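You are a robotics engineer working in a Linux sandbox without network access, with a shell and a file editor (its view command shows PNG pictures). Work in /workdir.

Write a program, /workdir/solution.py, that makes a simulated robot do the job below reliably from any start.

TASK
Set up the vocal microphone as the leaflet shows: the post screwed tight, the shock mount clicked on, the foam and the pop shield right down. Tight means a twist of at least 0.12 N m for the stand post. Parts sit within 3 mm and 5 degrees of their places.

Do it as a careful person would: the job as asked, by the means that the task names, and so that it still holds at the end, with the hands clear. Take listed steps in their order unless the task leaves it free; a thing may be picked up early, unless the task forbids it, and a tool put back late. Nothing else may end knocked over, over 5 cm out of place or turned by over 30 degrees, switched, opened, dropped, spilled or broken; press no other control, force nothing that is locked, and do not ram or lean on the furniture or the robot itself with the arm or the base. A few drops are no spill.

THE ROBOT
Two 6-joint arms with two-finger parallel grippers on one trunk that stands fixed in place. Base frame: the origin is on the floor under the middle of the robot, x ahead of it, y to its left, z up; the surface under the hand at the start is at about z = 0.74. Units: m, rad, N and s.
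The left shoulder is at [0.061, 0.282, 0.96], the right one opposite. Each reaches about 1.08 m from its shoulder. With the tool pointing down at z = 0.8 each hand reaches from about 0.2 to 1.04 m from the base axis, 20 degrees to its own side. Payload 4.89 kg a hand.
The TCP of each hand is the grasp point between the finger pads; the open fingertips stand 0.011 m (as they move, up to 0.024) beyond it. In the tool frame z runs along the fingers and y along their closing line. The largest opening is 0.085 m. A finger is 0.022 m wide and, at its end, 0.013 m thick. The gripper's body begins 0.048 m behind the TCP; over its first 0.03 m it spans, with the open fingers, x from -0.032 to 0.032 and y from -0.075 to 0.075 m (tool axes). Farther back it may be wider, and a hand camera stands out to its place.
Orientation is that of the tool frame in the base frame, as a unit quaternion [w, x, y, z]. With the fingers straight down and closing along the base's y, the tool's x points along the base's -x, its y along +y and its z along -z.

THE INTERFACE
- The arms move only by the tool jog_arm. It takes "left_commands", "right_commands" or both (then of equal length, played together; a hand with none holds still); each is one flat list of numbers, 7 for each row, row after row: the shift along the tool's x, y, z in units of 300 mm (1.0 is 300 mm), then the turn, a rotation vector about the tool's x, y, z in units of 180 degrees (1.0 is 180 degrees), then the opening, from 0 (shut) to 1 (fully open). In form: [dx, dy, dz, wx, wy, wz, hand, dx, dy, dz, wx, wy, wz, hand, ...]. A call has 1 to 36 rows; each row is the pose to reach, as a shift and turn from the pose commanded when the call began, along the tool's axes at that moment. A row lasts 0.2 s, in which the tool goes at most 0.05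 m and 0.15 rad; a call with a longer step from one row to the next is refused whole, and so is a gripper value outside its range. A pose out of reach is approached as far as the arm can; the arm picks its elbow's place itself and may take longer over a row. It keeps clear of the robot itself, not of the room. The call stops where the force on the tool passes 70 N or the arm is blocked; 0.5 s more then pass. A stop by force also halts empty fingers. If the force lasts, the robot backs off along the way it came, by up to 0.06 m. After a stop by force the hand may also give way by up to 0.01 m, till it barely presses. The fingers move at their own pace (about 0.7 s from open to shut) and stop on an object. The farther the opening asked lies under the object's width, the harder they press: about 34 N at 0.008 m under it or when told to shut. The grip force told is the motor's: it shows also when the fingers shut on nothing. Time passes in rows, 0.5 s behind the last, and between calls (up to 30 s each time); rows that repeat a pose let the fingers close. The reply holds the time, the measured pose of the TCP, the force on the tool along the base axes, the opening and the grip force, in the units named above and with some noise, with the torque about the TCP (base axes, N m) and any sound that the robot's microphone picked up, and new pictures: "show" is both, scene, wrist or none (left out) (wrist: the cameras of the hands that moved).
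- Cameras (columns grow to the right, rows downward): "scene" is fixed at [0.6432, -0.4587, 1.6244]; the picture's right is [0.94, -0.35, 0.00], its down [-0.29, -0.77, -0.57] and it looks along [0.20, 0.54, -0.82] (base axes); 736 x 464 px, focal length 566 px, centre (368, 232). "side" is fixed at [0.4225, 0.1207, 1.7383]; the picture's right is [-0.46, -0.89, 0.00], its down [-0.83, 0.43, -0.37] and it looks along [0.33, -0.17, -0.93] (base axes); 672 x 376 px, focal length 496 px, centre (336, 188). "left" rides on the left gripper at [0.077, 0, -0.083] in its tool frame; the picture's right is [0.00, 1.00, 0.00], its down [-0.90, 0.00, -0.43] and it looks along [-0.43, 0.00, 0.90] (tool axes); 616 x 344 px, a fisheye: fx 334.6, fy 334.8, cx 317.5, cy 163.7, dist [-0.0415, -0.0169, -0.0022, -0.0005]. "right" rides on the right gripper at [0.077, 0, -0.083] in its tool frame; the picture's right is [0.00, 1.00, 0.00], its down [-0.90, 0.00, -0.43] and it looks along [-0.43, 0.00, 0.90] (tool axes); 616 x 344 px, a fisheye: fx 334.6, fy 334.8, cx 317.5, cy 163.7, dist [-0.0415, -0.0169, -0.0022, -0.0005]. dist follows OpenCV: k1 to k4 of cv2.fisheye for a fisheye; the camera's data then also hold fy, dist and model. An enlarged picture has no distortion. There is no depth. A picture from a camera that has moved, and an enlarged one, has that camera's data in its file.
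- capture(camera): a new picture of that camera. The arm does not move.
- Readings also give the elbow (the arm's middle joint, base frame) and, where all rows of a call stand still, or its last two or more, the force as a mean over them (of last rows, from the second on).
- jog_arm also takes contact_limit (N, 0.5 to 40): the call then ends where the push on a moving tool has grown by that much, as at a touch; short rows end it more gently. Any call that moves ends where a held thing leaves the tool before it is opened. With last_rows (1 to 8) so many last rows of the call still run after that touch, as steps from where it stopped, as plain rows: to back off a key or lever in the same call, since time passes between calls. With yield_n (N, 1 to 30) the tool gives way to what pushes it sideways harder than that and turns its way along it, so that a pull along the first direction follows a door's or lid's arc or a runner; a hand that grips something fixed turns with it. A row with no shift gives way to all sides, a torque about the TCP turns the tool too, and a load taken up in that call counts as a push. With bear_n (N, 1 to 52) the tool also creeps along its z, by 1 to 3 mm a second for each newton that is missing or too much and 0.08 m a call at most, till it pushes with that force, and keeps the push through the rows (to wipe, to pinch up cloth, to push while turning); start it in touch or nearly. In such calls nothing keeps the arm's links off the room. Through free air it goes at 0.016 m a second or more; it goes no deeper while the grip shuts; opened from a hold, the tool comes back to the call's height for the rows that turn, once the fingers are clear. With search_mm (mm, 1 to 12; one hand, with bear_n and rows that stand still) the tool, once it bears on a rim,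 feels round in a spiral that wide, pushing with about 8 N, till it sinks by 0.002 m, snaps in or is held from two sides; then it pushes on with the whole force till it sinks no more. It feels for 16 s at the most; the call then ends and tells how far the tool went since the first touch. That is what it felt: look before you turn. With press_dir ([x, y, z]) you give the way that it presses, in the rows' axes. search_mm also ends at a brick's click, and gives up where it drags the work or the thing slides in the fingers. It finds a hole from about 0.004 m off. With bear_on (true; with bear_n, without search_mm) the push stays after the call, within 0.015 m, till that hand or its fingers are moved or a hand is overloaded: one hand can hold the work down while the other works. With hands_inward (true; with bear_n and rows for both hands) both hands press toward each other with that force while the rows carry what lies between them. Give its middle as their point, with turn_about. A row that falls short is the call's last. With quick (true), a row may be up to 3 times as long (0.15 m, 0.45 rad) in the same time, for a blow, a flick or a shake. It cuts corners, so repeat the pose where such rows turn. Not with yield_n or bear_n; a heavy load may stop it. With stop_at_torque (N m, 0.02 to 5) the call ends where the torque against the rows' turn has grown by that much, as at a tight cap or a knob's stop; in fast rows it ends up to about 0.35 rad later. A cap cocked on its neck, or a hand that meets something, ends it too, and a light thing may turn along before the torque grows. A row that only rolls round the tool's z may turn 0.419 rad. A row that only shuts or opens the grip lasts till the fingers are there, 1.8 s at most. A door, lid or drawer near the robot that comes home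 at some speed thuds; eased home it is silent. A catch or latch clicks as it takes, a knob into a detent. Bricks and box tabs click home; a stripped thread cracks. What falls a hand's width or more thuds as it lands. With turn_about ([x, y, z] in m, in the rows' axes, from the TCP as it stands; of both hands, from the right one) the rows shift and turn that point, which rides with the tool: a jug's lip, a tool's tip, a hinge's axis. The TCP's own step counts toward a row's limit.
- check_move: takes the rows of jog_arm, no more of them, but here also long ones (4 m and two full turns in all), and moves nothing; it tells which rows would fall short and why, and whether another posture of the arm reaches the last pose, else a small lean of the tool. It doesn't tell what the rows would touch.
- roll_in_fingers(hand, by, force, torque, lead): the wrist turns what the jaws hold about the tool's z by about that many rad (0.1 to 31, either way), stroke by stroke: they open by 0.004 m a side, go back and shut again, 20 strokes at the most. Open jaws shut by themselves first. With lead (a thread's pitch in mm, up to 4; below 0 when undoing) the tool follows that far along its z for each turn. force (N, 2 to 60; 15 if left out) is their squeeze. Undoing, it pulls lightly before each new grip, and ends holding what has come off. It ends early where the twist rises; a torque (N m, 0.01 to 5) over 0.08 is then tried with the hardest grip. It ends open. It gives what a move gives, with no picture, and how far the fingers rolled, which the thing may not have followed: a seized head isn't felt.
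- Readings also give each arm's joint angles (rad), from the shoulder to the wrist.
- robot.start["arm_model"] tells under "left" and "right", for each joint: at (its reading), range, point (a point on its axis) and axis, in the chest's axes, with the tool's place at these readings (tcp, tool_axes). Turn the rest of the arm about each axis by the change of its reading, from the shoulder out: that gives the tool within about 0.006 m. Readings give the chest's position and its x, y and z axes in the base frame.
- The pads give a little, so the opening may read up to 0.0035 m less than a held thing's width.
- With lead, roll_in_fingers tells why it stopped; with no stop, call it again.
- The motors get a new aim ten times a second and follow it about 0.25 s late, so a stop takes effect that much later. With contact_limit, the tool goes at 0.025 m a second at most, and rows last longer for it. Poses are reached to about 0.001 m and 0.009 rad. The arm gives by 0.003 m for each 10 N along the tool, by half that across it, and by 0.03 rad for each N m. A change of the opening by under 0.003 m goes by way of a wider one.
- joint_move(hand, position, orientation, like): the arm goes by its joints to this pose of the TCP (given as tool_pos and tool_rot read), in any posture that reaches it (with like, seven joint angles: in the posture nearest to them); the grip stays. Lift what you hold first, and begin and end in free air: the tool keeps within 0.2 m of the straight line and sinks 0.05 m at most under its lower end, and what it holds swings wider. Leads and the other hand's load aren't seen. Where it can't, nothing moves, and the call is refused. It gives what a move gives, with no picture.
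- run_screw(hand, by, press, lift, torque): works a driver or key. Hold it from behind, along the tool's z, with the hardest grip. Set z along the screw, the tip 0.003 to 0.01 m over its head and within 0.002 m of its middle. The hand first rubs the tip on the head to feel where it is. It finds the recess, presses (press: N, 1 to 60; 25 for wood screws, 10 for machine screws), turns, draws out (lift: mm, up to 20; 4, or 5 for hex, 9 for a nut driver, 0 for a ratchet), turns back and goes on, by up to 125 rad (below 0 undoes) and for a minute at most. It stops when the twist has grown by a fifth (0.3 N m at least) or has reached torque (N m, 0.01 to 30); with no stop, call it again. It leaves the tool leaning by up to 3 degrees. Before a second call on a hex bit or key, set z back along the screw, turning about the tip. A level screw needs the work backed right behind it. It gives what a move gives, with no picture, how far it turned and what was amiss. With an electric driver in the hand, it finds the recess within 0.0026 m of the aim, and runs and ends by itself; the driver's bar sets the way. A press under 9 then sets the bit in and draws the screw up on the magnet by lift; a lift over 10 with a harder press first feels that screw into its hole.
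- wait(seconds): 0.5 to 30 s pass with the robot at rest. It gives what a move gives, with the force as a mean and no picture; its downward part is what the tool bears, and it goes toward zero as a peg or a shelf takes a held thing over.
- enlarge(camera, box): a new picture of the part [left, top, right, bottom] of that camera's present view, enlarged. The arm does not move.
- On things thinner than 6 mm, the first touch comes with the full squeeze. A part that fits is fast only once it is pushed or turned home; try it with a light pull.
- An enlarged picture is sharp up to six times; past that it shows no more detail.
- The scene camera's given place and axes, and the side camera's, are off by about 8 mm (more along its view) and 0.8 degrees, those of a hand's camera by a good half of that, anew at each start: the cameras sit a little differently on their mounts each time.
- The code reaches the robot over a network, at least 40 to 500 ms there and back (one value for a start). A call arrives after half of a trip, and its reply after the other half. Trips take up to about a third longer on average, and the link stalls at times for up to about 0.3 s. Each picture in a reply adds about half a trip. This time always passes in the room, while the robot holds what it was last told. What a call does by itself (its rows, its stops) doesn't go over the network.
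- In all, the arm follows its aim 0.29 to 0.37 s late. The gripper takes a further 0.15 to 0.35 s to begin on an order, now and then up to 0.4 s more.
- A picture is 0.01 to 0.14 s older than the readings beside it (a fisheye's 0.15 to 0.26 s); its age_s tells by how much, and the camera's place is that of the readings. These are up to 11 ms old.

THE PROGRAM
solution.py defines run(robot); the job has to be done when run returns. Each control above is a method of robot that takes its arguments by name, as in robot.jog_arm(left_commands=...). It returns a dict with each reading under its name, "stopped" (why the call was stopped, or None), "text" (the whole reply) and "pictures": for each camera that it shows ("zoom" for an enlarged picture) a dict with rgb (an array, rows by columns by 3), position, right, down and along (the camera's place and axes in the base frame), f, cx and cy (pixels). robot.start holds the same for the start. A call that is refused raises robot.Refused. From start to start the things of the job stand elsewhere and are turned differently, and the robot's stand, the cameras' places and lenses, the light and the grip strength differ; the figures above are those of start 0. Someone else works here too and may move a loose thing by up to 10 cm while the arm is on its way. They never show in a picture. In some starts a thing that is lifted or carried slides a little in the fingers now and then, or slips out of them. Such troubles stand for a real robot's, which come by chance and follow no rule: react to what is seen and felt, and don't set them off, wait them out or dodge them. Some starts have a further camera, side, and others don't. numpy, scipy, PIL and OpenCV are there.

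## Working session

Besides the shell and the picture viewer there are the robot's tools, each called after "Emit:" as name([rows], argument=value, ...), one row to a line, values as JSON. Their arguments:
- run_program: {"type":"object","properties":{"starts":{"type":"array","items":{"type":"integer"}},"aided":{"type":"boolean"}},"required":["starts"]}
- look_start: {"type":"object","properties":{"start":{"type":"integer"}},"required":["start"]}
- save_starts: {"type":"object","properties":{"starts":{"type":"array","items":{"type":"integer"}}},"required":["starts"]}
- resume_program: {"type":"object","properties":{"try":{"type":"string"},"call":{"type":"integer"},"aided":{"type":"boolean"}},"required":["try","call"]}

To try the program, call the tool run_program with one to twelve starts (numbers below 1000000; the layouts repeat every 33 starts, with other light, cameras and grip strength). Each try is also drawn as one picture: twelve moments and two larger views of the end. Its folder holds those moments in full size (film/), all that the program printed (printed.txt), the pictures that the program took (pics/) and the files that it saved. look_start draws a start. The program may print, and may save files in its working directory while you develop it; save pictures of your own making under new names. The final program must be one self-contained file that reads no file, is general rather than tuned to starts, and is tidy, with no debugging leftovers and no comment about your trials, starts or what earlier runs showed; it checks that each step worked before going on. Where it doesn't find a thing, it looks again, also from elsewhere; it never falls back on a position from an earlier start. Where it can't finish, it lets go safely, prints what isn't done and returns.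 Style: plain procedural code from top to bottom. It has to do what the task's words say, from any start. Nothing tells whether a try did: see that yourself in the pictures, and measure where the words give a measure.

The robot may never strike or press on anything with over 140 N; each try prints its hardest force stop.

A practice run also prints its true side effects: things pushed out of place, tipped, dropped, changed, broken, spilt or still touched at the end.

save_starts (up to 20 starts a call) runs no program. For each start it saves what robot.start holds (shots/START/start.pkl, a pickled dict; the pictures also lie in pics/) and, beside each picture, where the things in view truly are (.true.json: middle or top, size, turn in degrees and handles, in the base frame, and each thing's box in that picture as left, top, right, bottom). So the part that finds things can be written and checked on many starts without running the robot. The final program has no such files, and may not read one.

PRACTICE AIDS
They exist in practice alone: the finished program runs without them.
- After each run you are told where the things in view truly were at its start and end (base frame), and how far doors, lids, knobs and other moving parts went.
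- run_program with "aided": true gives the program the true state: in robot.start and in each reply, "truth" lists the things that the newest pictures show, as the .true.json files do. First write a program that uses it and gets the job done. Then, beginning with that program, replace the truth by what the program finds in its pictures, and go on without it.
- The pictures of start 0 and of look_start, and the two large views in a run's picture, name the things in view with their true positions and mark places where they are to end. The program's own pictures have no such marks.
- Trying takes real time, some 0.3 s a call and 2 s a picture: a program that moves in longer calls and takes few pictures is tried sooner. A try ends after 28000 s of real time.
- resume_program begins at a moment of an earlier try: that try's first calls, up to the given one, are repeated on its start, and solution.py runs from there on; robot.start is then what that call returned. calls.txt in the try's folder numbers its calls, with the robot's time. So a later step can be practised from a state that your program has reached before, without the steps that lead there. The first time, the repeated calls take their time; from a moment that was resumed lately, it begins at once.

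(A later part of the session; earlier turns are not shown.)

Emit:
run_program(starts=[567081,238142,131411,592589,265495,549264])

```text
start 567081: the program ran to its end; ended at 594 s after 232 calls; force stops 0; side effects: none; picture: runs/069_start567081/film.png
truly, at the start (base frame, m): round stand base middle [0.65, 0.121, 0.769], turned -95.0 degrees; vocal microphone middle [0.812, -0.209, 0.802], turned 3.0 degrees; foam windscreen middle [0.778, 0.016, 0.786], turned -147.0 degrees; pop shield middle [0.814, 0.139, 0.864], turned -95.0 degrees; stand post middle [0.619, -0.185, 0.778], turned 157.0 degrees; shock mount middle [0.701, -0.208, 0.766], turned 123.0 degrees; synthesiser tuning knob middle [0.725, -0.337, 0.803], turned to -0.0 degrees (shut -135.0, open 135.0); synthesiser speed knob middle [0.725, -0.409, 0.803], turned to -0.0 degrees (shut -135.0, open 135.0); desk synthesiser middle [0.673, -0.445, 0.769], turned -90.0 degrees; synthesiser brightness knob middle [0.725, -0.481, 0.803], turned to -0.0 degrees (shut -135.0, open 135.0); blue patch plug middle [0.826, -0.253, 0.746], turned -90.0 degrees; blue patch plug middle [0.826, -0.287, 0.746], turned -90.0 degrees
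truly, at the end (base frame, m): round stand base middle [0.651, 0.123, 0.769], turned -96.0 degrees; vocal microphone middle [0.651, 0.123, 0.92], turned 40.0 degrees; foam windscreen middle [0.65, 0.122, 0.962], turned -140.0 degrees; pop shield middle [0.657, 0.182, 0.88], turned -96.0 degrees; stand post middle [0.651, 0.123, 0.811], turned -156.0 degrees; shock mount middle [0.651, 0.123, 0.859], turned 162.0 degrees
truly, parts that move: synthesiser tuning knob turns from -135 (shut) to 135 (open) degrees: -0 at the start, -0 to -0 on the way, -0 at the end; synthesiser speed knob turns from -135 (shut) to 135 (open) degrees: -0 at the start, -0 to -0 on the way, -0 at the end; synthesiser brightness knob turns from -135 (shut) to 135 (open) degrees: -0 at the start, -0 to -0 on the way, -0 at the end
The post is on.
The shock mount is on.
The microphone is on.
The foam is on.
The pop shield is on.

start 238142: the program ran to its end; ended at 708 s after 259 calls; force stops 0; side effects: none; picture: runs/069_start238142/film.png
truly, at the start (base frame, m): round stand base middle [0.838, 0.029, 0.769], turned 178.0 degrees; vocal microphone middle [0.959, -0.156, 0.814], turned -34.0 degrees; foam windscreen middle [0.88, -0.209, 0.774], turned 179.0 degrees; pop shield middle [0.894, 0.159, 0.864], turned -91.0 degrees; stand post middle [0.702, -0.215, 0.778], turned -164.0 degrees; shock mount middle [0.785, -0.146, 0.778], turned -55.0 degrees; synthesiser tuning knob middle [0.825, -0.337, 0.803], turned to -0.0 degrees (shut -135.0, open 135.0); synthesiser speed knob middle [0.825, -0.409, 0.803], turned to -0.0 degrees (shut -135.0, open 135.0); desk synthesiser middle [0.773, -0.445, 0.769], turned -90.0 degrees; synthesiser brightness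 knob middle [0.825, -0.481, 0.803], turned to -0.0 degrees (shut -135.0, open 135.0); synthesiser loudness knob middle [0.825, -0.553, 0.803], turned to -0.0 degrees (shut -135.0, open 135.0); purple patch plug middle [0.926, -0.323, 0.746], turned -90.0 degrees; purple patch plug middle [0.926, -0.357, 0.746], turned -90.0 degrees; blue patch plug middle [0.926, -0.287, 0.746], turned -90.0 degrees; yellow patch plug middle [0.926, -0.393, 0.746], turned -90.0 degrees; blue patch plug middle [0.926, -0.253, 0.746], turned -90.0 degrees
truly, at the end (base frame, m): round stand base middle [0.839, 0.029, 0.769], turned 178.0 degrees; vocal microphone middle [0.839, 0.028, 0.92], turned -21.0 degrees; foam windscreen middle [0.838, 0.027, 0.962], turned -78.0 degrees; pop shield middle [0.897, 0.027, 0.88], turned 179.0 degrees; stand post middle [0.839, 0.029, 0.811], turned -53.0 degrees; shock mount middle [0.839, 0.029, 0.859], turned 62.0 degrees
truly, parts that move: synthesiser tuning knob turns from -135 (shut) to 135 (open) degrees: -0 at the start, -0 to -0 on the way, -0 at the end; synthesiser speed knob turns from -135 (shut) to 135 (open) degrees: -0 at the start, -0 to -0 on the way, -0 at the end; synthesiser brightness knob turns from -135 (shut) to 135 (open) degrees: -0 at the start, -0 to -0 on the way, -0 at the end; synthesiser loudness knob turns from -135 (shut) to 135 (open) degrees: -0 at the start, -0 to -0 on the way, -0 at the end
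The post is on.
The shock mount is on.
The microphone is on.
Trouble: the foam is no longer where it was
The foam is on.
The pop shield is on.

start 131411: the program ran to its end; ended at 670 s after 263 calls; force stops 0; side effects: none; picture: runs/069_start131411/film.png
truly, at the start (base frame, m): round stand base middle [0.694, 0.067, 0.769], turned 178.0 degrees; vocal microphone middle [0.896, 0.029, 0.814], turned 115.0 degrees; foam windscreen middle [0.899, 0.134, 0.786], turned -111.0 degrees; pop shield middle [0.845, 0.232, 0.864], turned -90.0 degrees; stand post middle [0.594, 0.017, 0.778], turned 158.0 degrees; shock mount middle [0.762, -0.117, 0.766], turned -101.0 degrees; synthesiser tuning knob middle [0.775, -0.237, 0.803], turned to -0.0 degrees (shut -135.0, open 135.0); synthesiser speed knob middle [0.775, -0.309, 0.803], turned to -0.0 degrees (shut -135.0, open 135.0); desk synthesiser middle [0.723, -0.345, 0.769], turned -90.0 degrees; synthesiser brightness knob middle [0.775, -0.381, 0.803], turned to -0.0 degrees (shut -135.0, open 135.0); synthesiser loudness knob middle [0.775, -0.453, 0.803], turned to -0.0 degrees (shut -135.0, open 135.0); purple patch plug middle [0.876, -0.223, 0.746], turned -90.0 degrees; blue patch plug middle [0.876, -0.187, 0.746], turned -90.0 degrees; purple patch plug middle [0.876, -0.257, 0.746], turned -90.0 degrees; blue patch plug middle [0.876, -0.153, 0.746], turned -90.0 degrees; yellow patch plug middle [0.876, -0.293, 0.746], turned -90.0 degrees
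truly, at the end (base frame, m): round stand base middle [0.695, 0.066, 0.769], turned 178.0 degrees; vocal microphone middle [0.695, 0.066, 0.92], turned 131.0 degrees; foam windscreen middle [0.695, 0.067, 0.962], turned -154.0 degrees; pop shield middle [0.754, 0.064, 0.88], turned 178.0 degrees; stand post middle [0.695, 0.066, 0.811], turned 172.0 degrees; shock mount middle [0.695, 0.066, 0.859], turned -163.0 degrees
truly, parts that move: synthesiser tuning knob turns from -135 (shut) to 135 (open) degrees: -0 at the start, -0 to -0 on the way, -0 at the end; synthesiser speed knob turns from -135 (shut) to 135 (open) degrees: -0 at the start, -0 to -0 on the way, -0 at the end; synthesiser brightness knob turns from -135 (shut) to 135 (open) degrees: -0 at the start, -0 to -0 on the way, -0 at the end; synthesiser loudness knob turns from -135 (shut) to 135 (open) degrees: -0 at the start, -0 to -0 on the way, -0 at the end
The post is on.
The shock mount is on.
Trouble: the microphone has slipped out of the fingers
The microphone is on.
The foam is on.
The pop shield is on.

start 592589: the program ran to its end; ended at 556 s after 235 calls; force stops 0; side effects: none; picture: runs/069_start592589/film.png
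truly, at the start (base frame, m): round stand base middle [0.681, 0.123, 0.769], turned 176.0 degrees; vocal microphone middle [0.898, -0.03, 0.814], turned 56.0 degrees; foam windscreen middle [0.877, 0.166, 0.786], turned -14.0 degrees; pop shield middle [0.807, 0.265, 0.864], turned -92.0 degrees; stand post middle [0.666, 0.025, 0.79], turned 75.0 degrees; shock mount middle [0.748, -0.097, 0.766], turned -113.0 degrees; synthesiser tuning knob middle [0.725, -0.237, 0.803], turned to -0.0 degrees (shut -135.0, open 135.0); synthesiser speed knob middle [0.725, -0.309, 0.803], turned to -0.0 degrees (shut -135.0, open 135.0); desk synthesiser middle [0.673, -0.345, 0.769], turned -90.0 degrees; synthesiser brightness knob middle [0.725, -0.381, 0.803], turned to -0.0 degrees (shut -135.0, open 135.0); blue patch plug middle [0.826, -0.153, 0.746], turned -90.0 degrees; blue patch plug middle [0.826, -0.187, 0.746], turned -90.0 degrees; purple patch plug middle [0.826, -0.223, 0.746], turned -90.0 degrees; purple patch plug middle [0.826, -0.257, 0.746], turned -90.0 degrees; red t-shirt middle [0.687, 0.771, 0.774]; microphone work board middle [0.743, 0.12, 0.757], turned -92.0 degrees
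truly, at the end (base frame, m): round stand base middle [0.683, 0.122, 0.769], turned 176.0 degrees; vocal microphone middle [0.683, 0.122, 0.92], turned 67.0 degrees; foam windscreen middle [0.682, 0.122, 0.962], turned -48.0 degrees; pop shield middle [0.742, 0.118, 0.88], turned 176.0 degrees; stand post middle [0.683, 0.122, 0.811], turned 166.0 degrees; shock mount middle [0.683, 0.122, 0.859], turned -178.0 degrees
truly, parts that move: synthesiser tuning knob turns from -135 (shut) to 135 (open) degrees: -0 at the start, -0 to -0 on the way, -0 at the end; synthesiser speed knob turns from -135 (shut) to 135 (open) degrees: -0 at the start, -0 to -0 on the way, -0 at the end; synthesiser brightness knob turns from -135 (shut) to 135 (open) degrees: -0 at the start, -0 to -0 on the way, -0 at the end; synthesiser loudness knob turns from -135 (shut) to 135 (open) degrees: -0 at the start, -0 to -0 on the way, -0 at the end
The post is on.
The shock mount is on.
The microphone is on.
The foam is on.
The pop shield is on.

start 265495: the program ran to its end; ended at 576 s after 222 calls; force stops 0; side effects: none; picture: runs/069_start265495/film.png
truly, at the start (base frame, m): round stand base middle [0.672, 0.02, 0.769], turned 164.0 degrees; vocal microphone middle [0.907, -0.241, 0.814], turned 176.0 degrees; foam windscreen middle [0.83, 0.143, 0.774], turned -24.0 degrees; pop shield middle [0.837, 0.051, 0.864], turned -90.0 degrees; stand post middle [0.731, -0.175, 0.79], turned -38.0 degrees; shock mount middle [0.816, -0.263, 0.778], turned 171.0 degrees; synthesiser tuning knob middle [0.775, -0.437, 0.803], turned to -0.0 degrees (shut -135.0, open 135.0); synthesiser speed knob middle [0.775, -0.509, 0.803], turned to -0.0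 degrees (shut -135.0, open 135.0); microphone work board middle [0.778, -0.096, 0.757], turned -90.0 degrees; desk synthesiser middle [0.723, -0.545, 0.769], turned -90.0 degrees; blue patch plug middle [0.876, -0.353, 0.746], turned -90.0 degrees; synthesiser brightness knob middle [0.775, -0.581, 0.803], turned to -0.0 degrees (shut -135.0, open 135.0); blue patch plug middle [0.876, -0.387, 0.746], turned -90.0 degrees; purple patch plug middle [0.876, -0.423, 0.746], turned -90.0 degrees; purple patch plug middle [0.876, -0.457, 0.746], turned -90.0 degrees
truly, at the end (base frame, m): round stand base middle [0.672, 0.02, 0.769], turned 164.0 degrees; vocal microphone middle [0.671, 0.02, 0.92], turned -156.0 degrees; foam windscreen middle [0.671, 0.021, 0.962], turned 50.0 degrees; pop shield middle [0.725, 0.004, 0.88], turned 164.0 degrees; stand post middle [0.672, 0.02, 0.811], turned -21.0 degrees; shock mount middle [0.672, 0.02, 0.859], turned -130.0 degrees
truly, parts that move: synthesiser tuning knob turns from -135 (shut) to 135 (open) degrees: -0 at the start, -0 to -0 on the way, -0 at the end; synthesiser speed knob turns from -135 (shut) to 135 (open) degrees: -0 at the start, -0 to -0 on the way, -0 at the end; synthesiser brightness knob turns from -135 (shut) to 135 (open) degrees: -0 at the start, -0 to -0 on the way, -0 at the end
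The post is on.
The shock mount is on.
The microphone is on.
The foam is on.
The pop shield is on.

start 549264: the program ran to its end; ended at 686 s after 259 calls; force stops 0; side effects: none; picture: runs/069_start549264/film.png
truly, at the start (base frame, m): round stand base middle [0.639, 0.207, 0.769], turned 141.0 degrees; vocal microphone middle [0.822, -0.042, 0.814], turned 15.0 degrees; foam windscreen middle [0.808, 0.124, 0.786], turned 113.0 degrees; pop shield middle [0.797, 0.27, 0.864], turned -90.0 degrees; stand post middle [0.608, 0.043, 0.79], turned -122.0 degrees; shock mount middle [0.704, -0.124, 0.766], turned 158.0 degrees; synthesiser tuning knob middle [0.725, -0.237, 0.803], turned to -0.0 degrees (shut -135.0, open 135.0); synthesiser speed knob middle [0.725, -0.309, 0.803], turned to -0.0 degrees (shut -135.0, open 135.0); desk synthesiser middle [0.673, -0.345, 0.769], turned -90.0 degrees; synthesiser brightness knob middle [0.725, -0.381, 0.803], turned to -0.0 degrees (shut -135.0, open 135.0); blue patch plug middle [0.826, -0.187, 0.746], turned -90.0 degrees; blue patch plug middle [0.826, -0.153, 0.746], turned -90.0 degrees; purple patch plug middle [0.826, -0.223, 0.746], turned -90.0 degrees; purple patch plug middle [0.826, -0.257, 0.746], turned -90.0 degrees; synthesiser loudness knob middle [0.725, -0.453, 0.803], turned to -0.0 degrees (shut -135.0, open 135.0); yellow patch plug middle [0.826, -0.293, 0.746], turned -90.0 degrees
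truly, at the end (base frame, m): round stand base middle [0.637, 0.205, 0.769], turned 141.0 degrees; vocal microphone middle [0.638, 0.205, 0.92], turned 36.0 degrees; foam windscreen middle [0.638, 0.205, 0.962], turned 135.0 degrees; pop shield middle [0.68, 0.171, 0.88], turned -39.0 degrees; stand post middle [0.637, 0.205, 0.811], turned -123.0 degrees; shock mount middle [0.637, 0.205, 0.859], turned -121.0 degrees
truly, parts that move: synthesiser tuning knob turns from -135 (shut) to 135 (open) degrees: -0 at the start, -0 to -0 on the way, -0 at the end; synthesiser speed knob turns from -135 (shut) to 135 (open) degrees: -0 at the start, -0 to -0 on the way, -0 at the end; synthesiser brightness knob turns from -135 (shut) to 135 (open) degrees: -0 at the start, -0 to -0 on the way, -0 at the end; synthesiser loudness knob turns from -135 (shut) to 135 (open) degrees: -0 at the start, -0 to -0 on the way, -0 at the end
The post is on.
The shock mount is on.
The microphone is on.
Trouble: the foam is no longer where it was
The foam is on.
The pop shield is on.
```

View /workdir/runs/069_start131411/film.png

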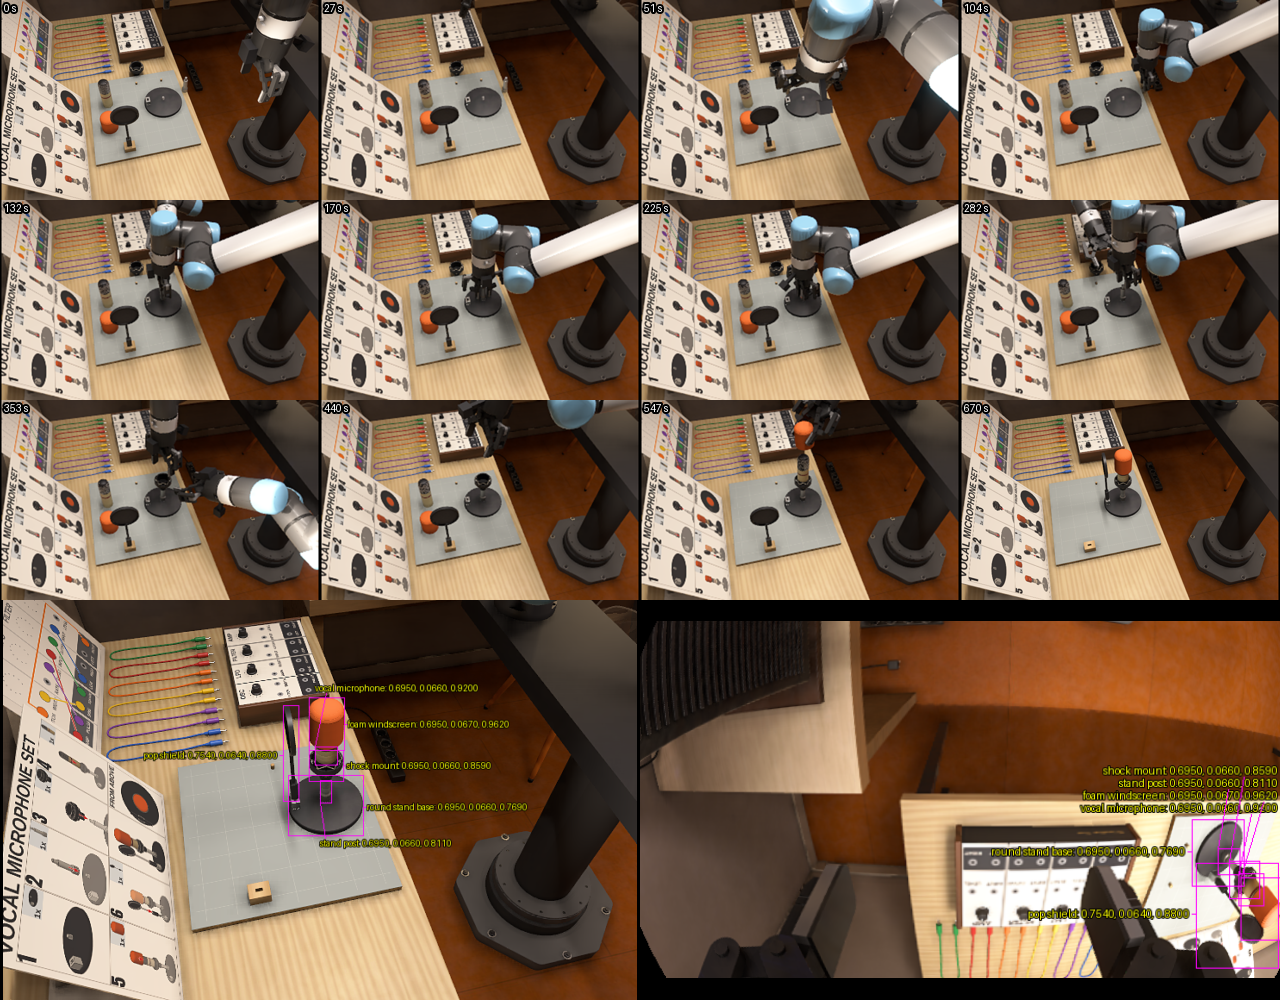

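Emit:
run_program(starts=[595272,622929,197442,728179,448485,136310])

```text
start 595272: the program ran to its end; ended at 619 s after 206 calls; force stops 0; side effects: none; picture: runs/070_start595272/film.png
truly, at the start (base frame, m): round stand base middle [0.636, 0.094, 0.769], turned 79.0 degrees; vocal microphone middle [0.891, -0.032, 0.814], turned 152.0 degrees; foam windscreen middle [0.887, 0.119, 0.786], turned -143.0 degrees; pop shield middle [0.788, 0.188, 0.864], turned -86.0 degrees; stand post middle [0.671, -0.213, 0.778], turned -51.0 degrees; shock mount middle [0.708, -0.112, 0.778], turned -21.0 degrees; synthesiser tuning knob middle [0.725, -0.337, 0.803], turned to -0.0 degrees (shut -135.0, open 135.0); synthesiser speed knob middle [0.725, -0.409, 0.803], turned to -0.0 degrees (shut -135.0, open 135.0); synthesiser brightness knob middle [0.725, -0.481, 0.803], turned to -0.0 degrees (shut -135.0, open 135.0); desk synthesiser middle [0.673, -0.445, 0.769], turned -90.0 degrees; purple patch plug middle [0.826, -0.323, 0.746], turned -90.0 degrees; blue patch plug middle [0.826, -0.287, 0.746], turned -90.0 degrees; purple patch plug middle [0.826, -0.357, 0.746], turned -90.0 degrees; blue patch plug middle [0.826, -0.253, 0.746], turned -90.0 degrees; synthesiser loudness knob middle [0.725, -0.553, 0.803], turned to -0.0 degrees (shut -135.0, open 135.0); yellow patch plug middle [0.826, -0.393, 0.746], turned -90.0 degrees
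truly, at the end (base frame, m): round stand base middle [0.637, 0.095, 0.769], turned 78.0 degrees; vocal microphone middle [0.636, 0.096, 0.92], turned 171.0 degrees; foam windscreen middle [0.637, 0.096, 0.962], turned -150.0 degrees; pop shield middle [0.625, 0.041, 0.88], turned -101.0 degrees; stand post middle [0.637, 0.095, 0.811], turned -146.0 degrees; shock mount middle [0.637, 0.095, 0.859], turned 43.0 degrees
truly, parts that move: synthesiser tuning knob turns from -135 (shut) to 135 (open) degrees: -0 at the start, -0 to -0 on the way, -0 at the end; synthesiser speed knob turns from -135 (shut) to 135 (open) degrees: -0 at the start, -0 to -0 on the way, -0 at the end; synthesiser brightness knob turns from -135 (shut) to 135 (open) degrees: -0 at the start, -0 to -0 on the way, -0 at the end; synthesiser loudness knob turns from -135 (shut) to 135 (open) degrees: -0 at the start, -0 to -0 on the way, -0 at the end
The post is on.
The shock mount is on.
The microphone is on.
The foam is on.
The pop shield is on.

start 622929: the program ran to its end; ended at 732 s after 261 calls; force stops 0; side effects: none; picture: runs/070_start622929/film.png
truly, at the start (base frame, m): round stand base middle [0.661, 0.185, 0.769], turned -26.0 degrees; vocal microphone middle [0.907, 0.013, 0.814], turned 59.0 degrees; foam windscreen middle [0.874, 0.181, 0.786], turned 107.0 degrees; pop shield middle [0.85, 0.251, 0.864], turned -90.0 degrees; stand post middle [0.597, -0.014, 0.778], turned 126.0 degrees; shock mount middle [0.771, -0.121, 0.763], turned -83.0 degrees; synthesiser tuning knob middle [0.775, -0.237, 0.803], turned to -0.0 degrees (shut -135.0, open 135.0); synthesiser speed knob middle [0.775, -0.309, 0.803], turned to -0.0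 degrees (shut -135.0, open 135.0); desk synthesiser middle [0.723, -0.345, 0.769], turned -90.0 degrees; synthesiser brightness knob middle [0.775, -0.381, 0.803], turned to -0.0 degrees (shut -135.0, open 135.0); synthesiser loudness knob middle [0.775, -0.453, 0.803], turned to -0.0 degrees (shut -135.0, open 135.0); blue patch plug middle [0.876, -0.187, 0.746], turned -90.0 degrees; purple patch plug middle [0.876, -0.223, 0.746], turned -90.0 degrees; blue patch plug middle [0.876, -0.153, 0.746], turned -90.0 degrees; purple patch plug middle [0.876, -0.257, 0.746], turned -90.0 degrees; yellow patch plug middle [0.876, -0.293, 0.746], turned -90.0 degrees
truly, at the end (base frame, m): round stand base middle [0.661, 0.183, 0.769], turned -26.0 degrees; vocal microphone middle [0.661, 0.183, 0.92], turned 78.0 degrees; foam windscreen middle [0.661, 0.183, 0.962], turned 69.0 degrees; pop shield middle [0.608, 0.209, 0.88], turned -27.0 degrees; stand post middle [0.661, 0.183, 0.811], turned 107.0 degrees; shock mount middle [0.661, 0.183, 0.859], turned 46.0 degrees
truly, parts that move: synthesiser tuning knob turns from -135 (shut) to 135 (open) degrees: -0 at the start, -0 to -0 on the way, -0 at the end; synthesiser speed knob turns from -135 (shut) to 135 (open) degrees: -0 at the start, -0 to -0 on the way, -0 at the end; synthesiser brightness knob turns from -135 (shut) to 135 (open) degrees: -0 at the start, -0 to -0 on the way, -0 at the end; synthesiser loudness knob turns from -135 (shut) to 135 (open) degrees: -0 at the start, -0 to -0 on the way, -0 at the end
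The post is on.
The shock mount is on.
The microphone is on.
Trouble: the right hand falls short of its goal: stopped in row 7 (right hand): the force on the tool changed by as much as was asked; the commanded pose now lies on the row's line, as far along as the tool got
The foam is on.
The pop shield is on.

start 197442: the program ran to its end; ended at 720 s after 269 calls; force stops 0; side effects: none; picture: runs/070_start197442/film.png
truly, at the start (base frame, m): round stand base middle [0.753, 0.215, 0.769], turned 179.0 degrees; vocal microphone middle [0.937, 0.027, 0.814], turned -7.0 degrees; foam windscreen middle [0.798, 0.371, 0.774], turned -118.0 degrees; pop shield middle [0.84, 0.31, 0.864], turned -89.0 degrees; stand post middle [0.75, -0.051, 0.778], turned 12.0 degrees; shock mount middle [0.826, 0.096, 0.778], turned -77.0 degrees; synthesiser tuning knob middle [0.775, -0.187, 0.803], turned to -0.0 degrees (shut -135.0, open 135.0); synthesiser speed knob middle [0.775, -0.259, 0.803], turned to -0.0 degrees (shut -135.0, open 135.0); desk synthesiser middle [0.723, -0.295, 0.769], turned -90.0 degrees; synthesiser brightness knob middle [0.775, -0.331, 0.803], turned to -0.0 degrees (shut -135.0, open 135.0)
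truly, at the end (base frame, m): round stand base middle [0.754, 0.215, 0.769], turned 179.0 degrees; vocal microphone middle [0.755, 0.215, 0.92], turned 7.0 degrees; foam windscreen middle [0.754, 0.215, 0.962], turned -29.0 degrees; pop shield middle [0.813, 0.214, 0.88], turned 179.0 degrees; stand post middle [0.754, 0.215, 0.811], turned 107.0 degrees; shock mount middle [0.754, 0.215, 0.859], turned -75.0 degrees
truly, parts that move: synthesiser tuning knob turns from -135 (shut) to 135 (open) degrees: -0 at the start, -0 to -0 on the way, -0 at the end; synthesiser speed knob turns from -135 (shut) to 135 (open) degrees: -0 at the start, -0 to -0 on the way, -0 at the end; synthesiser brightness knob turns from -135 (shut) to 135 (open) degrees: -0 at the start, -0 to -0 on the way, -0 at the end; synthesiser loudness knob turns from -135 (shut) to 135 (open) degrees: -0 at the start, -0 to -0 on the way, -0 at the end
The post is on.
Trouble: the shock mount is no longer where it was
The shock mount is on.
The microphone is on.
The foam is on.
The pop shield is on.

start 728179: the program ran to its end; ended at 510 s after 211 calls; force stops 0; side effects: none; picture: runs/070_start728179/film.png
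truly, at the start (base frame, m): round stand base middle [0.64, 0.147, 0.769], turned -65.0 degrees; vocal microphone middle [0.848, -0.013, 0.814], turned -92.0 degrees; foam windscreen middle [0.801, 0.1, 0.786], turned 135.0 degrees; pop shield middle [0.8, 0.201, 0.864], turned -90.0 degrees; stand post middle [0.679, -0.145, 0.778], turned -165.0 degrees; shock mount middle [0.745, -0.056, 0.778], turned -152.0 degrees; synthesiser tuning knob middle [0.725, -0.287, 0.803], turned to -0.0 degrees (shut -135.0, open 135.0); synthesiser speed knob middle [0.725, -0.359, 0.803], turned to -0.0 degrees (shut -135.0, open 135.0); desk synthesiser middle [0.673, -0.395, 0.769], turned -90.0 degrees; synthesiser brightness knob middle [0.725, -0.431, 0.803], turned to -0.0 degrees (shut -135.0, open 135.0); synthesiser loudness knob middle [0.725, -0.503, 0.803], turned to -0.0 degrees (shut -135.0, open 135.0); purple patch plug middle [0.826, -0.273, 0.746], turned -90.0 degrees; blue patch plug middle [0.826, -0.237, 0.746], turned -90.0 degrees; purple patch plug middle [0.826, -0.307, 0.746], turned -90.0 degrees; blue patch plug middle [0.826, -0.203, 0.746], turned -90.0 degrees; yellow patch plug middle [0.826, -0.343, 0.746], turned -90.0 degrees
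truly, at the end (base frame, m): round stand base middle [0.64, 0.147, 0.769], turned -65.0 degrees; vocal microphone middle [0.639, 0.147, 0.92], turned -66.0 degrees; foam windscreen middle [0.639, 0.146, 0.962], turned 116.0 degrees; pop shield middle [0.615, 0.2, 0.88], turned -65.0 degrees; stand post middle [0.64, 0.147, 0.811], turned 137.0 degrees; shock mount middle [0.64, 0.147, 0.859], turned -171.0 degrees
truly, parts that move: synthesiser tuning knob turns from -135 (shut) to 135 (open) degrees: -0 at the start, -0 to -0 on the way, -0 at the end; synthesiser speed knob turns from -135 (shut) to 135 (open) degrees: -0 at the start, -0 to -0 on the way, -0 at the end; synthesiser brightness knob turns from -135 (shut) to 135 (open) degrees: -0 at the start, -0 to -0 on the way, -0 at the end; synthesiser loudness knob turns from -135 (shut) to 135 (open) degrees: -0 at the start, -0 to -0 on the way, -0 at the end
The post is on.
The shock mount is on.
The microphone is on.
The foam is on.
The pop shield is on.

start 448485: the program ran to its end; ended at 606 s after 230 calls; force stops 0; side effects: none; picture: runs/070_start448485/film.png
truly, at the start (base frame, m): round stand base middle [0.767, 0.127, 0.769], turned 105.0 degrees; vocal microphone middle [0.882, -0.071, 0.814], turned -35.0 degrees; foam windscreen middle [0.947, 0.036, 0.786], turned -164.0 degrees; pop shield middle [0.85, 0.252, 0.864], turned -90.0 degrees; stand post middle [0.667, -0.103, 0.778], turned -151.0 degrees; shock mount middle [0.769, -0.046, 0.778], turned -109.0 degrees; synthesiser tuning knob middle [0.775, -0.237, 0.803], turned to -0.0 degrees (shut -135.0, open 135.0); synthesiser speed knob middle [0.775, -0.309, 0.803], turned to -0.0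 degrees (shut -135.0, open 135.0); desk synthesiser middle [0.723, -0.345, 0.769], turned -90.0 degrees; synthesiser brightness knob middle [0.775, -0.381, 0.803], turned to -0.0 degrees (shut -135.0, open 135.0); microphone work board middle [0.79, 0.105, 0.757], turned -90.0 degrees; synthesiser loudness knob middle [0.775, -0.453, 0.803], turned to -0.0 degrees (shut -135.0, open 135.0)
truly, at the end (base frame, m): round stand base middle [0.765, 0.13, 0.769], turned 106.0 degrees; vocal microphone middle [0.765, 0.13, 0.92], turned -21.0 degrees; foam windscreen middle [0.764, 0.13, 0.962], turned -150.0 degrees; pop shield middle [0.781, 0.074, 0.88], turned -74.0 degrees; stand post middle [0.765, 0.13, 0.811], turned -38.0 degrees; shock mount middle [0.765, 0.13, 0.859], turned -95.0 degrees
truly, parts that move: synthesiser tuning knob turns from -135 (shut) to 135 (open) degrees: -0 at the start, -0 to -0 on the way, -0 at the end; synthesiser speed knob turns from -135 (shut) to 135 (open) degrees: -0 at the start, -0 to -0 on the way, -0 at the end; synthesiser brightness knob turns from -135 (shut) to 135 (open) degrees: -0 at the start, -0 to -0 on the way, -0 at the end; synthesiser loudness knob turns from -135 (shut) to 135 (open) degrees: -0 at the start, -0 to -0 on the way, -0 at the end
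The post is on.
The shock mount is on.
The microphone is on.
The foam is on.
The pop shield is on.

start 136310: the program ran to its end; ended at 603 s after 213 calls; force stops 0; side effects: none; picture: runs/070_start136310/film.png
truly, at the start (base frame, m): round stand base middle [0.649, 0.099, 0.769], turned -16.0 degrees; vocal microphone middle [0.889, 0.028, 0.814], turned 71.0 degrees; foam windscreen middle [0.796, 0.307, 0.774], turned 35.0 degrees; pop shield middle [0.819, 0.244, 0.864], turned -91.0 degrees; stand post middle [0.567, -0.063, 0.778], turned -21.0 degrees; shock mount middle [0.729, -0.055, 0.778], turned 60.0 degrees; synthesiser tuning knob middle [0.725, -0.237, 0.803], turned to -0.0 degrees (shut -135.0, open 135.0); synthesiser speed knob middle [0.725, -0.309, 0.803], turned to -0.0 degrees (shut -135.0, open 135.0); desk synthesiser middle [0.673, -0.345, 0.769], turned -90.0 degrees; blue patch plug middle [0.826, -0.153, 0.746], turned -90.0 degrees; synthesiser brightness knob middle [0.725, -0.381, 0.803], turned to -0.0 degrees (shut -135.0, open 135.0); blue patch plug middle [0.826, -0.187, 0.746], turned -90.0 degrees; purple patch plug middle [0.826, -0.223, 0.746], turned -90.0 degrees; purple patch plug middle [0.826, -0.257, 0.746], turned -90.0 degrees; microphone work board middle [0.757, 0.098, 0.757], turned -91.0 degrees; yellow patch plug middle [0.826, -0.293, 0.746], turned -90.0 degrees
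truly, at the end (base frame, m): round stand base middle [0.649, 0.1, 0.769], turned -16.0 degrees; vocal microphone middle [0.648, 0.1, 0.92], turned 86.0 degrees; foam windscreen middle [0.649, 0.1, 0.962], turned 111.0 degrees; pop shield middle [0.596, 0.115, 0.88], turned 165.0 degrees; stand post middle [0.649, 0.1, 0.811], turned -29.0 degrees; shock mount middle [0.649, 0.1, 0.859], turned 135.0 degrees
truly, parts that move: synthesiser tuning knob turns from -135 (shut) to 135 (open) degrees: -0 at the start, -0 to -0 on the way, -0 at the end; synthesiser speed knob turns from -135 (shut) to 135 (open) degrees: -0 at the start, -0 to -0 on the way, -0 at the end; synthesiser brightness knob turns from -135 (shut) to 135 (open) degrees: -0 at the start, -0 to -0 on the way, -0 at the end; synthesiser loudness knob turns from -135 (shut) to 135 (open) degrees: -0 at the start, -0 to -0 on the way, -0 at the end
The post is on.
The shock mount is on.
The microphone is on.
The foam is on.
The pop shield is on.
```

```bash
cd /workdir && awk '$2>400 && $2<640' runs/070_start622929/calls.txt | tr '\n' ';' | sed 's/jog_arm/j/g; s/enlarge/E/g; s/ s / /g'; echo; ls runs/070_start622929/pics/*zoom.png | sed 's/.*\///' | tr '\n' ' '
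```

```text
148 405.3 j;149 407.1 j;150 411.5 j;151 411.8 E;152 416.4 j;153 418.0 j;154 420.6 j;155 422.7 j;156 427.1 j;157 428.5 j;158 432.5 j;159 432.7 E;160 433.3 E;161 440.8 j;162 441.1 E;163 441.8 E;164 448.1 j;165 453.2 j;166 455.6 j;167 457.4 j;168 459.7 j;169 461.0 j;170 462.8 j;171 463.0 E;172 463.6 E;173 473.7 j;174 475.6 j;175 479.9 j;176 480.3 E;177 482.8 j;178 484.6 j;179 486.9 j;180 493.6 j;181 494.9 j;182 500.4 j;183 500.7 E;184 504.0 j;185 504.3 E;186 507.4 j;187 507.7 E;188 511.2 j;189 511.5 E;190 514.8 j;191 515.1 E;192 519.2 j;193 519.5 E;194 525.9 j;195 527.2 j;196 532.3 j;197 532.6 E;198 535.9 j;199 536.2 E;200 539.3 j;201 539.7 E;202 543.2 j;203 543.5 E;204 546.8 j;205 547.1 E;206 551.3 j;207 551.6 E;208 557.9 j;209 575.4 j;210 582.8 j;211 583.1 E;212 587.5 j;213 590.1 j;214 592.3 j;215 596.9 j;216 598.3 j;217 602.9 j;218 603.1 E;219 603.7 E;220 609.8 j;221 610.1 E;222 610.7 E;223 615.4 j;224 623.2 j;225 625.5 j;226 627.2 j;227 629.6 j;228 630.9 j;229 632.6 j;230 632.9 E;231 633.5 E;
007_zoom.png 010_zoom.png 012_zoom.png 015_zoom.png 017_zoom.png 020_zoom.png 026_zoom.png 028_zoom.png 031_zoom.png 033_zoom.png 036_zoom.png 038_zoom.png 045_zoom.png 056_zoom.png 057_zoom.png 059_zoom.png 060_zoom.png 063_zoom.png 064_zoom.png 067_zoom.png 068_zoom.png 079_zoom.png 080_zoom.png 085_zoom.png 138_zoom.png 139_zoom.png 143_zoom.png 147_zoom.png 150_zoom.png 155_zoom.png 163_zoom.png 164_zoom.png 167_zoom.png 168_zoom.png 177_zoom.png 178_zoom.png 183_zoom.png 192_zoom.png 193_zoom.png 195_zoom.png 196_zoom.png 205_zoom.png 206_zoom.png 211_zoom.png 218_zoom.png 220_zoom.png 223_zoom.png 225_zoom.png 227_zoom.png 229_zoom.png 233_zoom.png 236_zoom.png 238_zoom.png 240_zoom.png 242_zoom.png 244_zoom.png 249_zoom.png 256_zoom.png 257_zoom.png 260_zoom.png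 261_zoom.png 269_zoom.png 270_zoom.png 275_zoom.png 284_zoom.png 285_zoom.png 288_zoom.png 289_zoom.png 297_zoom.png 298_zoom.png 
```

Emit:
run_program(starts=[947026,749588,211206,400926,920615,687816])

```text
start 947026: the program ran to its end; ended at 672 s after 270 calls; force stops 0; side effects: none; picture: runs/071_start947026/film.png
truly, at the start (base frame, m): round stand base middle [0.618, 0.053, 0.769], turned -123.0 degrees; vocal microphone middle [0.829, -0.066, 0.814], turned -173.0 degrees; foam windscreen middle [0.837, 0.048, 0.786], turned -117.0 degrees; pop shield middle [0.8, 0.151, 0.864], turned -90.0 degrees; stand post middle [0.617, -0.201, 0.778], turned 0.0 degrees; shock mount middle [0.693, -0.201, 0.763], turned -158.0 degrees; synthesiser tuning knob middle [0.725, -0.337, 0.803], turned to -0.0 degrees (shut -135.0, open 135.0); synthesiser speed knob middle [0.725, -0.409, 0.803], turned to -0.0 degrees (shut -135.0, open 135.0); desk synthesiser middle [0.673, -0.445, 0.769], turned -90.0 degrees; synthesiser brightness knob middle [0.725, -0.481, 0.803], turned to -0.0 degrees (shut -135.0, open 135.0); blue patch plug middle [0.826, -0.253, 0.746], turned -90.0 degrees; blue patch plug middle [0.826, -0.287, 0.746], turned -90.0 degrees; purple patch plug middle [0.826, -0.323, 0.746], turned -90.0 degrees; microphone work board middle [0.74, 0.005, 0.757], turned -90.0 degrees; purple patch plug middle [0.826, -0.357, 0.746], turned -90.0 degrees; yellow patch plug middle [0.826, -0.393, 0.746], turned -90.0 degrees
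truly, at the end (base frame, m): round stand base middle [0.618, 0.053, 0.769], turned -123.0 degrees; vocal microphone middle [0.617, 0.053, 0.92], turned -176.0 degrees; foam windscreen middle [0.617, 0.052, 0.962], turned -106.0 degrees; pop shield middle [0.647, 0.1, 0.88], turned -123.0 degrees; stand post middle [0.618, 0.053, 0.811], turned 72.0 degrees; shock mount middle [0.618, 0.053, 0.859], turned 25.0 degrees
truly, parts that move: synthesiser tuning knob turns from -135 (shut) to 135 (open) degrees: -0 at the start, -0 to -0 on the way, -0 at the end; synthesiser speed knob turns from -135 (shut) to 135 (open) degrees: -0 at the start, -0 to -0 on the way, -0 at the end; synthesiser brightness knob turns from -135 (shut) to 135 (open) degrees: -0 at the start, -0 to -0 on the way, -0 at the end
The post is on.
The shock mount is on.
The microphone is on.
Trouble: the foam is no longer where it was
The foam is on.
The pop shield is on.

start 749588: the program ran to its end; ended at 605 s after 233 calls; force stops 0; side effects: none; picture: runs/071_start749588/film.png
truly, at the start (base frame, m): round stand base middle [0.777, 0.08, 0.769], turned -41.0 degrees; vocal microphone middle [0.828, -0.105, 0.814], turned 115.0 degrees; foam windscreen middle [0.633, -0.061, 0.786], turned -8.0 degrees; pop shield middle [0.801, 0.216, 0.864], turned -91.0 degrees; stand post middle [0.575, -0.051, 0.79], turned -97.0 degrees; shock mount middle [0.728, -0.065, 0.778], turned -91.0 degrees; synthesiser tuning knob middle [0.725, -0.287, 0.803], turned to -0.0 degrees (shut -135.0, open 135.0); synthesiser speed knob middle [0.725, -0.359, 0.803], turned to -0.0 degrees (shut -135.0, open 135.0); desk synthesiser middle [0.673, -0.395, 0.769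], turned -90.0 degrees; microphone work board middle [0.739, 0.07, 0.757], turned -91.0 degrees; synthesiser brightness knob middle [0.725, -0.431, 0.803], turned to -0.0 degrees (shut -135.0, open 135.0)
truly, at the end (base frame, m): round stand base middle [0.778, 0.079, 0.769], turned -42.0 degrees; vocal microphone middle [0.778, 0.079, 0.92], turned 134.0 degrees; foam windscreen middle [0.778, 0.08, 0.962], turned 56.0 degrees; pop shield middle [0.734, 0.118, 0.88], turned -42.0 degrees; stand post middle [0.778, 0.079, 0.811], turned -133.0 degrees; shock mount middle [0.778, 0.079, 0.859], turned -63.0 degrees
truly, parts that move: synthesiser tuning knob turns from -135 (shut) to 135 (open) degrees: -0 at the start, -0 to -0 on the way, -0 at the end; synthesiser speed knob turns from -135 (shut) to 135 (open) degrees: -0 at the start, -0 to -0 on the way, -0 at the end; synthesiser brightness knob turns from -135 (shut) to 135 (open) degrees: -0 at the start, -0 to -0 on the way, -0 at the end
The post is on.
The shock mount is on.
The microphone is on.
The foam is on.
The pop shield is on.

start 211206: the program ran to its end; ended at 631 s after 214 calls; force stops 0; side effects: none; picture: runs/071_start211206/film.png
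truly, at the start (base frame, m): round stand base middle [0.689, 0.084, 0.769], turned 12.0 degrees; vocal microphone middle [0.952, -0.041, 0.814], turned 100.0 degrees; foam windscreen middle [0.88, 0.084, 0.786], turned -18.0 degrees; pop shield middle [0.868, 0.181, 0.864], turned -90.0 degrees; stand post middle [0.666, -0.087, 0.79], turned -109.0 degrees; shock mount middle [0.791, -0.128, 0.778], turned 111.0 degrees; synthesiser tuning knob middle [0.775, -0.337, 0.803], turned to -0.0 degrees (shut -135.0, open 135.0); synthesiser speed knob middle [0.775, -0.409, 0.803], turned to -0.0 degrees (shut -135.0, open 135.0); desk synthesiser middle [0.723, -0.445, 0.769], turned -90.0 degrees; synthesiser brightness knob middle [0.775, -0.481, 0.803], turned to -0.0 degrees (shut -135.0, open 135.0); synthesiser loudness knob middle [0.775, -0.553, 0.803], turned to -0.0 degrees (shut -135.0, open 135.0); blue patch plug middle [0.876, -0.287, 0.746], turned -90.0 degrees; purple patch plug middle [0.876, -0.323, 0.746], turned -90.0 degrees; blue patch plug middle [0.876, -0.253, 0.746], turned -90.0 degrees; purple patch plug middle [0.876, -0.357, 0.746], turned -90.0 degrees; yellow patch plug middle [0.876, -0.393, 0.746], turned -90.0 degrees
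truly, at the end (base frame, m): round stand base middle [0.69, 0.084, 0.769], turned 12.0 degrees; vocal microphone middle [0.69, 0.084, 0.92], turned 112.0 degrees; foam windscreen middle [0.691, 0.083, 0.962], turned -51.0 degrees; pop shield middle [0.636, 0.068, 0.88], turned -169.0 degrees; stand post middle [0.69, 0.084, 0.811], turned -80.0 degrees; shock mount middle [0.69, 0.084, 0.859], turned 49.0 degrees
truly, parts that move: synthesiser tuning knob turns from -135 (shut) to 135 (open) degrees: -0 at the start, -0 to -0 on the way, -0 at the end; synthesiser speed knob turns from -135 (shut) to 135 (open) degrees: -0 at the start, -0 to -0 on the way, -0 at the end; synthesiser brightness knob turns from -135 (shut) to 135 (open) degrees: -0 at the start, -0 to -0 on the way, -0 at the end; synthesiser loudness knob turns from -135 (shut) to 135 (open) degrees: -0 at the start, -0 to -0 on the way, -0 at the end
The post is on.
The shock mount is on.
The microphone is on.
The foam is on.
The pop shield is on.

start 400926: the program ran to its end; ended at 1493 s after 522 calls; force stops 0; side effects: none; picture: runs/071_start400926/film.png
truly, at the start (base frame, m): round stand base middle [0.65, 0.121, 0.769], turned -95.0 degrees; vocal microphone middle [0.812, -0.209, 0.802], turned 3.0 degrees; foam windscreen middle [0.778, 0.016, 0.786], turned -147.0 degrees; pop shield middle [0.814, 0.139, 0.864], turned -95.0 degrees; stand post middle [0.619, -0.185, 0.778], turned 157.0 degrees; shock mount middle [0.701, -0.208, 0.766], turned 123.0 degrees; synthesiser tuning knob middle [0.725, -0.337, 0.803], turned to -0.0 degrees (shut -135.0, open 135.0); synthesiser speed knob middle [0.725, -0.409, 0.803], turned to -0.0 degrees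 (shut -135.0, open 135.0); red t-shirt middle [0.687, 0.671, 0.774]; desk synthesiser middle [0.673, -0.445, 0.769], turned -90.0 degrees; synthesiser brightness knob middle [0.725, -0.481, 0.803], turned to -0.0 degrees (shut -135.0, open 135.0); blue patch plug middle [0.826, -0.253, 0.746], turned -90.0 degrees; blue patch plug middle [0.826, -0.287, 0.746], turned -90.0 degrees; shirt basket middle [0.79, 0.695, 0.77], turned -90.0 degrees; purple patch plug middle [0.826, -0.323, 0.746], turned -90.0 degrees; microphone work board middle [0.742, -0.002, 0.757], turned -95.0 degrees
truly, at the end (base frame, m): round stand base middle [0.649, 0.12, 0.769], turned -96.0 degrees; vocal microphone middle [0.649, 0.12, 0.92], turned 51.0 degrees; foam windscreen middle [0.649, 0.121, 0.962], turned -137.0 degrees; pop shield middle [0.676, 0.549, 0.804], turned 172.0 degrees; stand post middle [0.649, 0.12, 0.811], turned -162.0 degrees; shock mount middle [0.649, 0.12, 0.859], turned 68.0 degrees
truly, parts that move: synthesiser tuning knob turns from -135 (shut) to 135 (open) degrees: -0 at the start, -0 to -0 on the way, -0 at the end; synthesiser speed knob turns from -135 (shut) to 135 (open) degrees: -0 at the start, -0 to -0 on the way, -0 at the end; synthesiser brightness knob turns from -135 (shut) to 135 (open) degrees: -0 at the start, -0 to -0 on the way, -0 at the end; synthesiser loudness knob turns from -135 (shut) to 135 (open) degrees: -0 at the start, -0 to -0 on the way, -0 at the end
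Trouble: the post has slipped out of the fingers
The post is on.
The shock mount is on.
The microphone is on.
The foam is on.
Trouble: the pop shield has slipped out of the fingers
Trouble: could not find the pop shield
Trouble: could not find the pop shield
Trouble: the pop shield is not where it seemed to be
Trouble: could not find the pop shield
Not done: pop shield

start 920615: the program ran to its end; ended at 628 s after 220 calls; force stops 0; side effects: none; picture: runs/071_start920615/film.png
truly, at the start (base frame, m): round stand base middle [0.838, 0.029, 0.769], turned 178.0 degrees; vocal microphone middle [0.959, -0.156, 0.814], turned -34.0 degrees; foam windscreen middle [0.88, -0.209, 0.774], turned 179.0 degrees; pop shield middle [0.893, 0.159, 0.864], turned -91.0 degrees; stand post middle [0.702, -0.215, 0.778], turned -164.0 degrees; shock mount middle [0.786, -0.145, 0.778], turned -55.0 degrees; microphone work board middle [0.832, 0.013, 0.757], turned -91.0 degrees; synthesiser tuning knob middle [0.825, -0.337, 0.803], turned to -0.0 degrees (shut -135.0, open 135.0); synthesiser speed knob middle [0.825, -0.409, 0.803], turned to -0.0 degrees (shut -135.0, open 135.0); desk synthesiser middle [0.773, -0.445, 0.769], turned -90.0 degrees; synthesiser brightness knob middle [0.825, -0.481, 0.803], turned to -0.0 degrees (shut -135.0, open 135.0)
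truly, at the end (base frame, m): round stand base middle [0.84, 0.027, 0.769], turned 178.0 degrees; vocal microphone middle [0.84, 0.027, 0.92], turned -21.0 degrees; foam windscreen middle [0.839, 0.028, 0.962], turned -63.0 degrees; pop shield middle [0.898, 0.025, 0.88], turned 178.0 degrees; stand post middle [0.84, 0.027, 0.811], turned -54.0 degrees; shock mount middle [0.84, 0.027, 0.859], turned 63.0 degrees
truly, parts that move: synthesiser tuning knob turns from -135 (shut) to 135 (open) degrees: -0 at the start, -0 to -0 on the way, -0 at the end; synthesiser speed knob turns from -135 (shut) to 135 (open) degrees: -0 at the start, -0 to -0 on the way, -0 at the end; synthesiser brightness knob turns from -135 (shut) to 135 (open) degrees: -0 at the start, -0 to -0 on the way, -0 at the end
The post is on.
The shock mount is on.
The microphone is on.
The foam is on.
The pop shield is on.

start 687816: the program ran to its end; ended at 578 s after 231 calls; force stops 0; side effects: none; picture: runs/071_start687816/film.png
truly, at the start (base frame, m): round stand base middle [0.647, 0.173, 0.769], turned 173.0 degrees; vocal microphone middle [0.908, -0.03, 0.814], turned -80.0 degrees; foam windscreen middle [0.765, -0.121, 0.774], turned 85.0 degrees; pop shield middle [0.804, 0.274, 0.864], turned -88.0 degrees; stand post middle [0.673, 0.0, 0.79], turned 102.0 degrees; shock mount middle [0.768, -0.002, 0.778], turned 23.0 degrees; synthesiser tuning knob middle [0.725, -0.237, 0.803], turned to -0.0 degrees (shut -135.0, open 135.0); synthesiser speed knob middle [0.725, -0.309, 0.803], turned to -0.0 degrees (shut -135.0, open 135.0); microphone work board middle [0.749, 0.125, 0.757], turned -88.0 degrees; desk synthesiser middle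 [0.673, -0.345, 0.769], turned -90.0 degrees; synthesiser brightness knob middle [0.725, -0.381, 0.803], turned to -0.0 degrees (shut -135.0, open 135.0); synthesiser loudness knob middle [0.725, -0.453, 0.803], turned to -0.0 degrees (shut -135.0, open 135.0); blue patch plug middle [0.826, -0.187, 0.746], turned -90.0 degrees; purple patch plug middle [0.826, -0.223, 0.746], turned -90.0 degrees; blue patch plug middle [0.826, -0.153, 0.746], turned -90.0 degrees; purple patch plug middle [0.826, -0.257, 0.746], turned -90.0 degrees
truly, at the end (base frame, m): round stand base middle [0.646, 0.172, 0.769], turned 173.0 degrees; vocal microphone middle [0.646, 0.172, 0.92], turned -57.0 degrees; foam windscreen middle [0.645, 0.172, 0.962], turned -164.0 degrees; pop shield middle [0.704, 0.165, 0.88], turned 173.0 degrees; stand post middle [0.646, 0.172, 0.811], turned 87.0 degrees; shock mount middle [0.646, 0.172, 0.859], turned 106.0 degrees
truly, parts that move: synthesiser tuning knob turns from -135 (shut) to 135 (open) degrees: -0 at the start, -0 to -0 on the way, -0 at the end; synthesiser speed knob turns from -135 (shut) to 135 (open) degrees: -0 at the start, -0 to -0 on the way, -0 at the end; synthesiser brightness knob turns from -135 (shut) to 135 (open) degrees: -0 at the start, -0 to -0 on the way, -0 at the end; synthesiser loudness knob turns from -135 (shut) to 135 (open) degrees: -0 at the start, -0 to -0 on the way, -0 at the end
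The post is on.
The shock mount is on.
The microphone is on.
The foam is on.
The pop shield is on.
```

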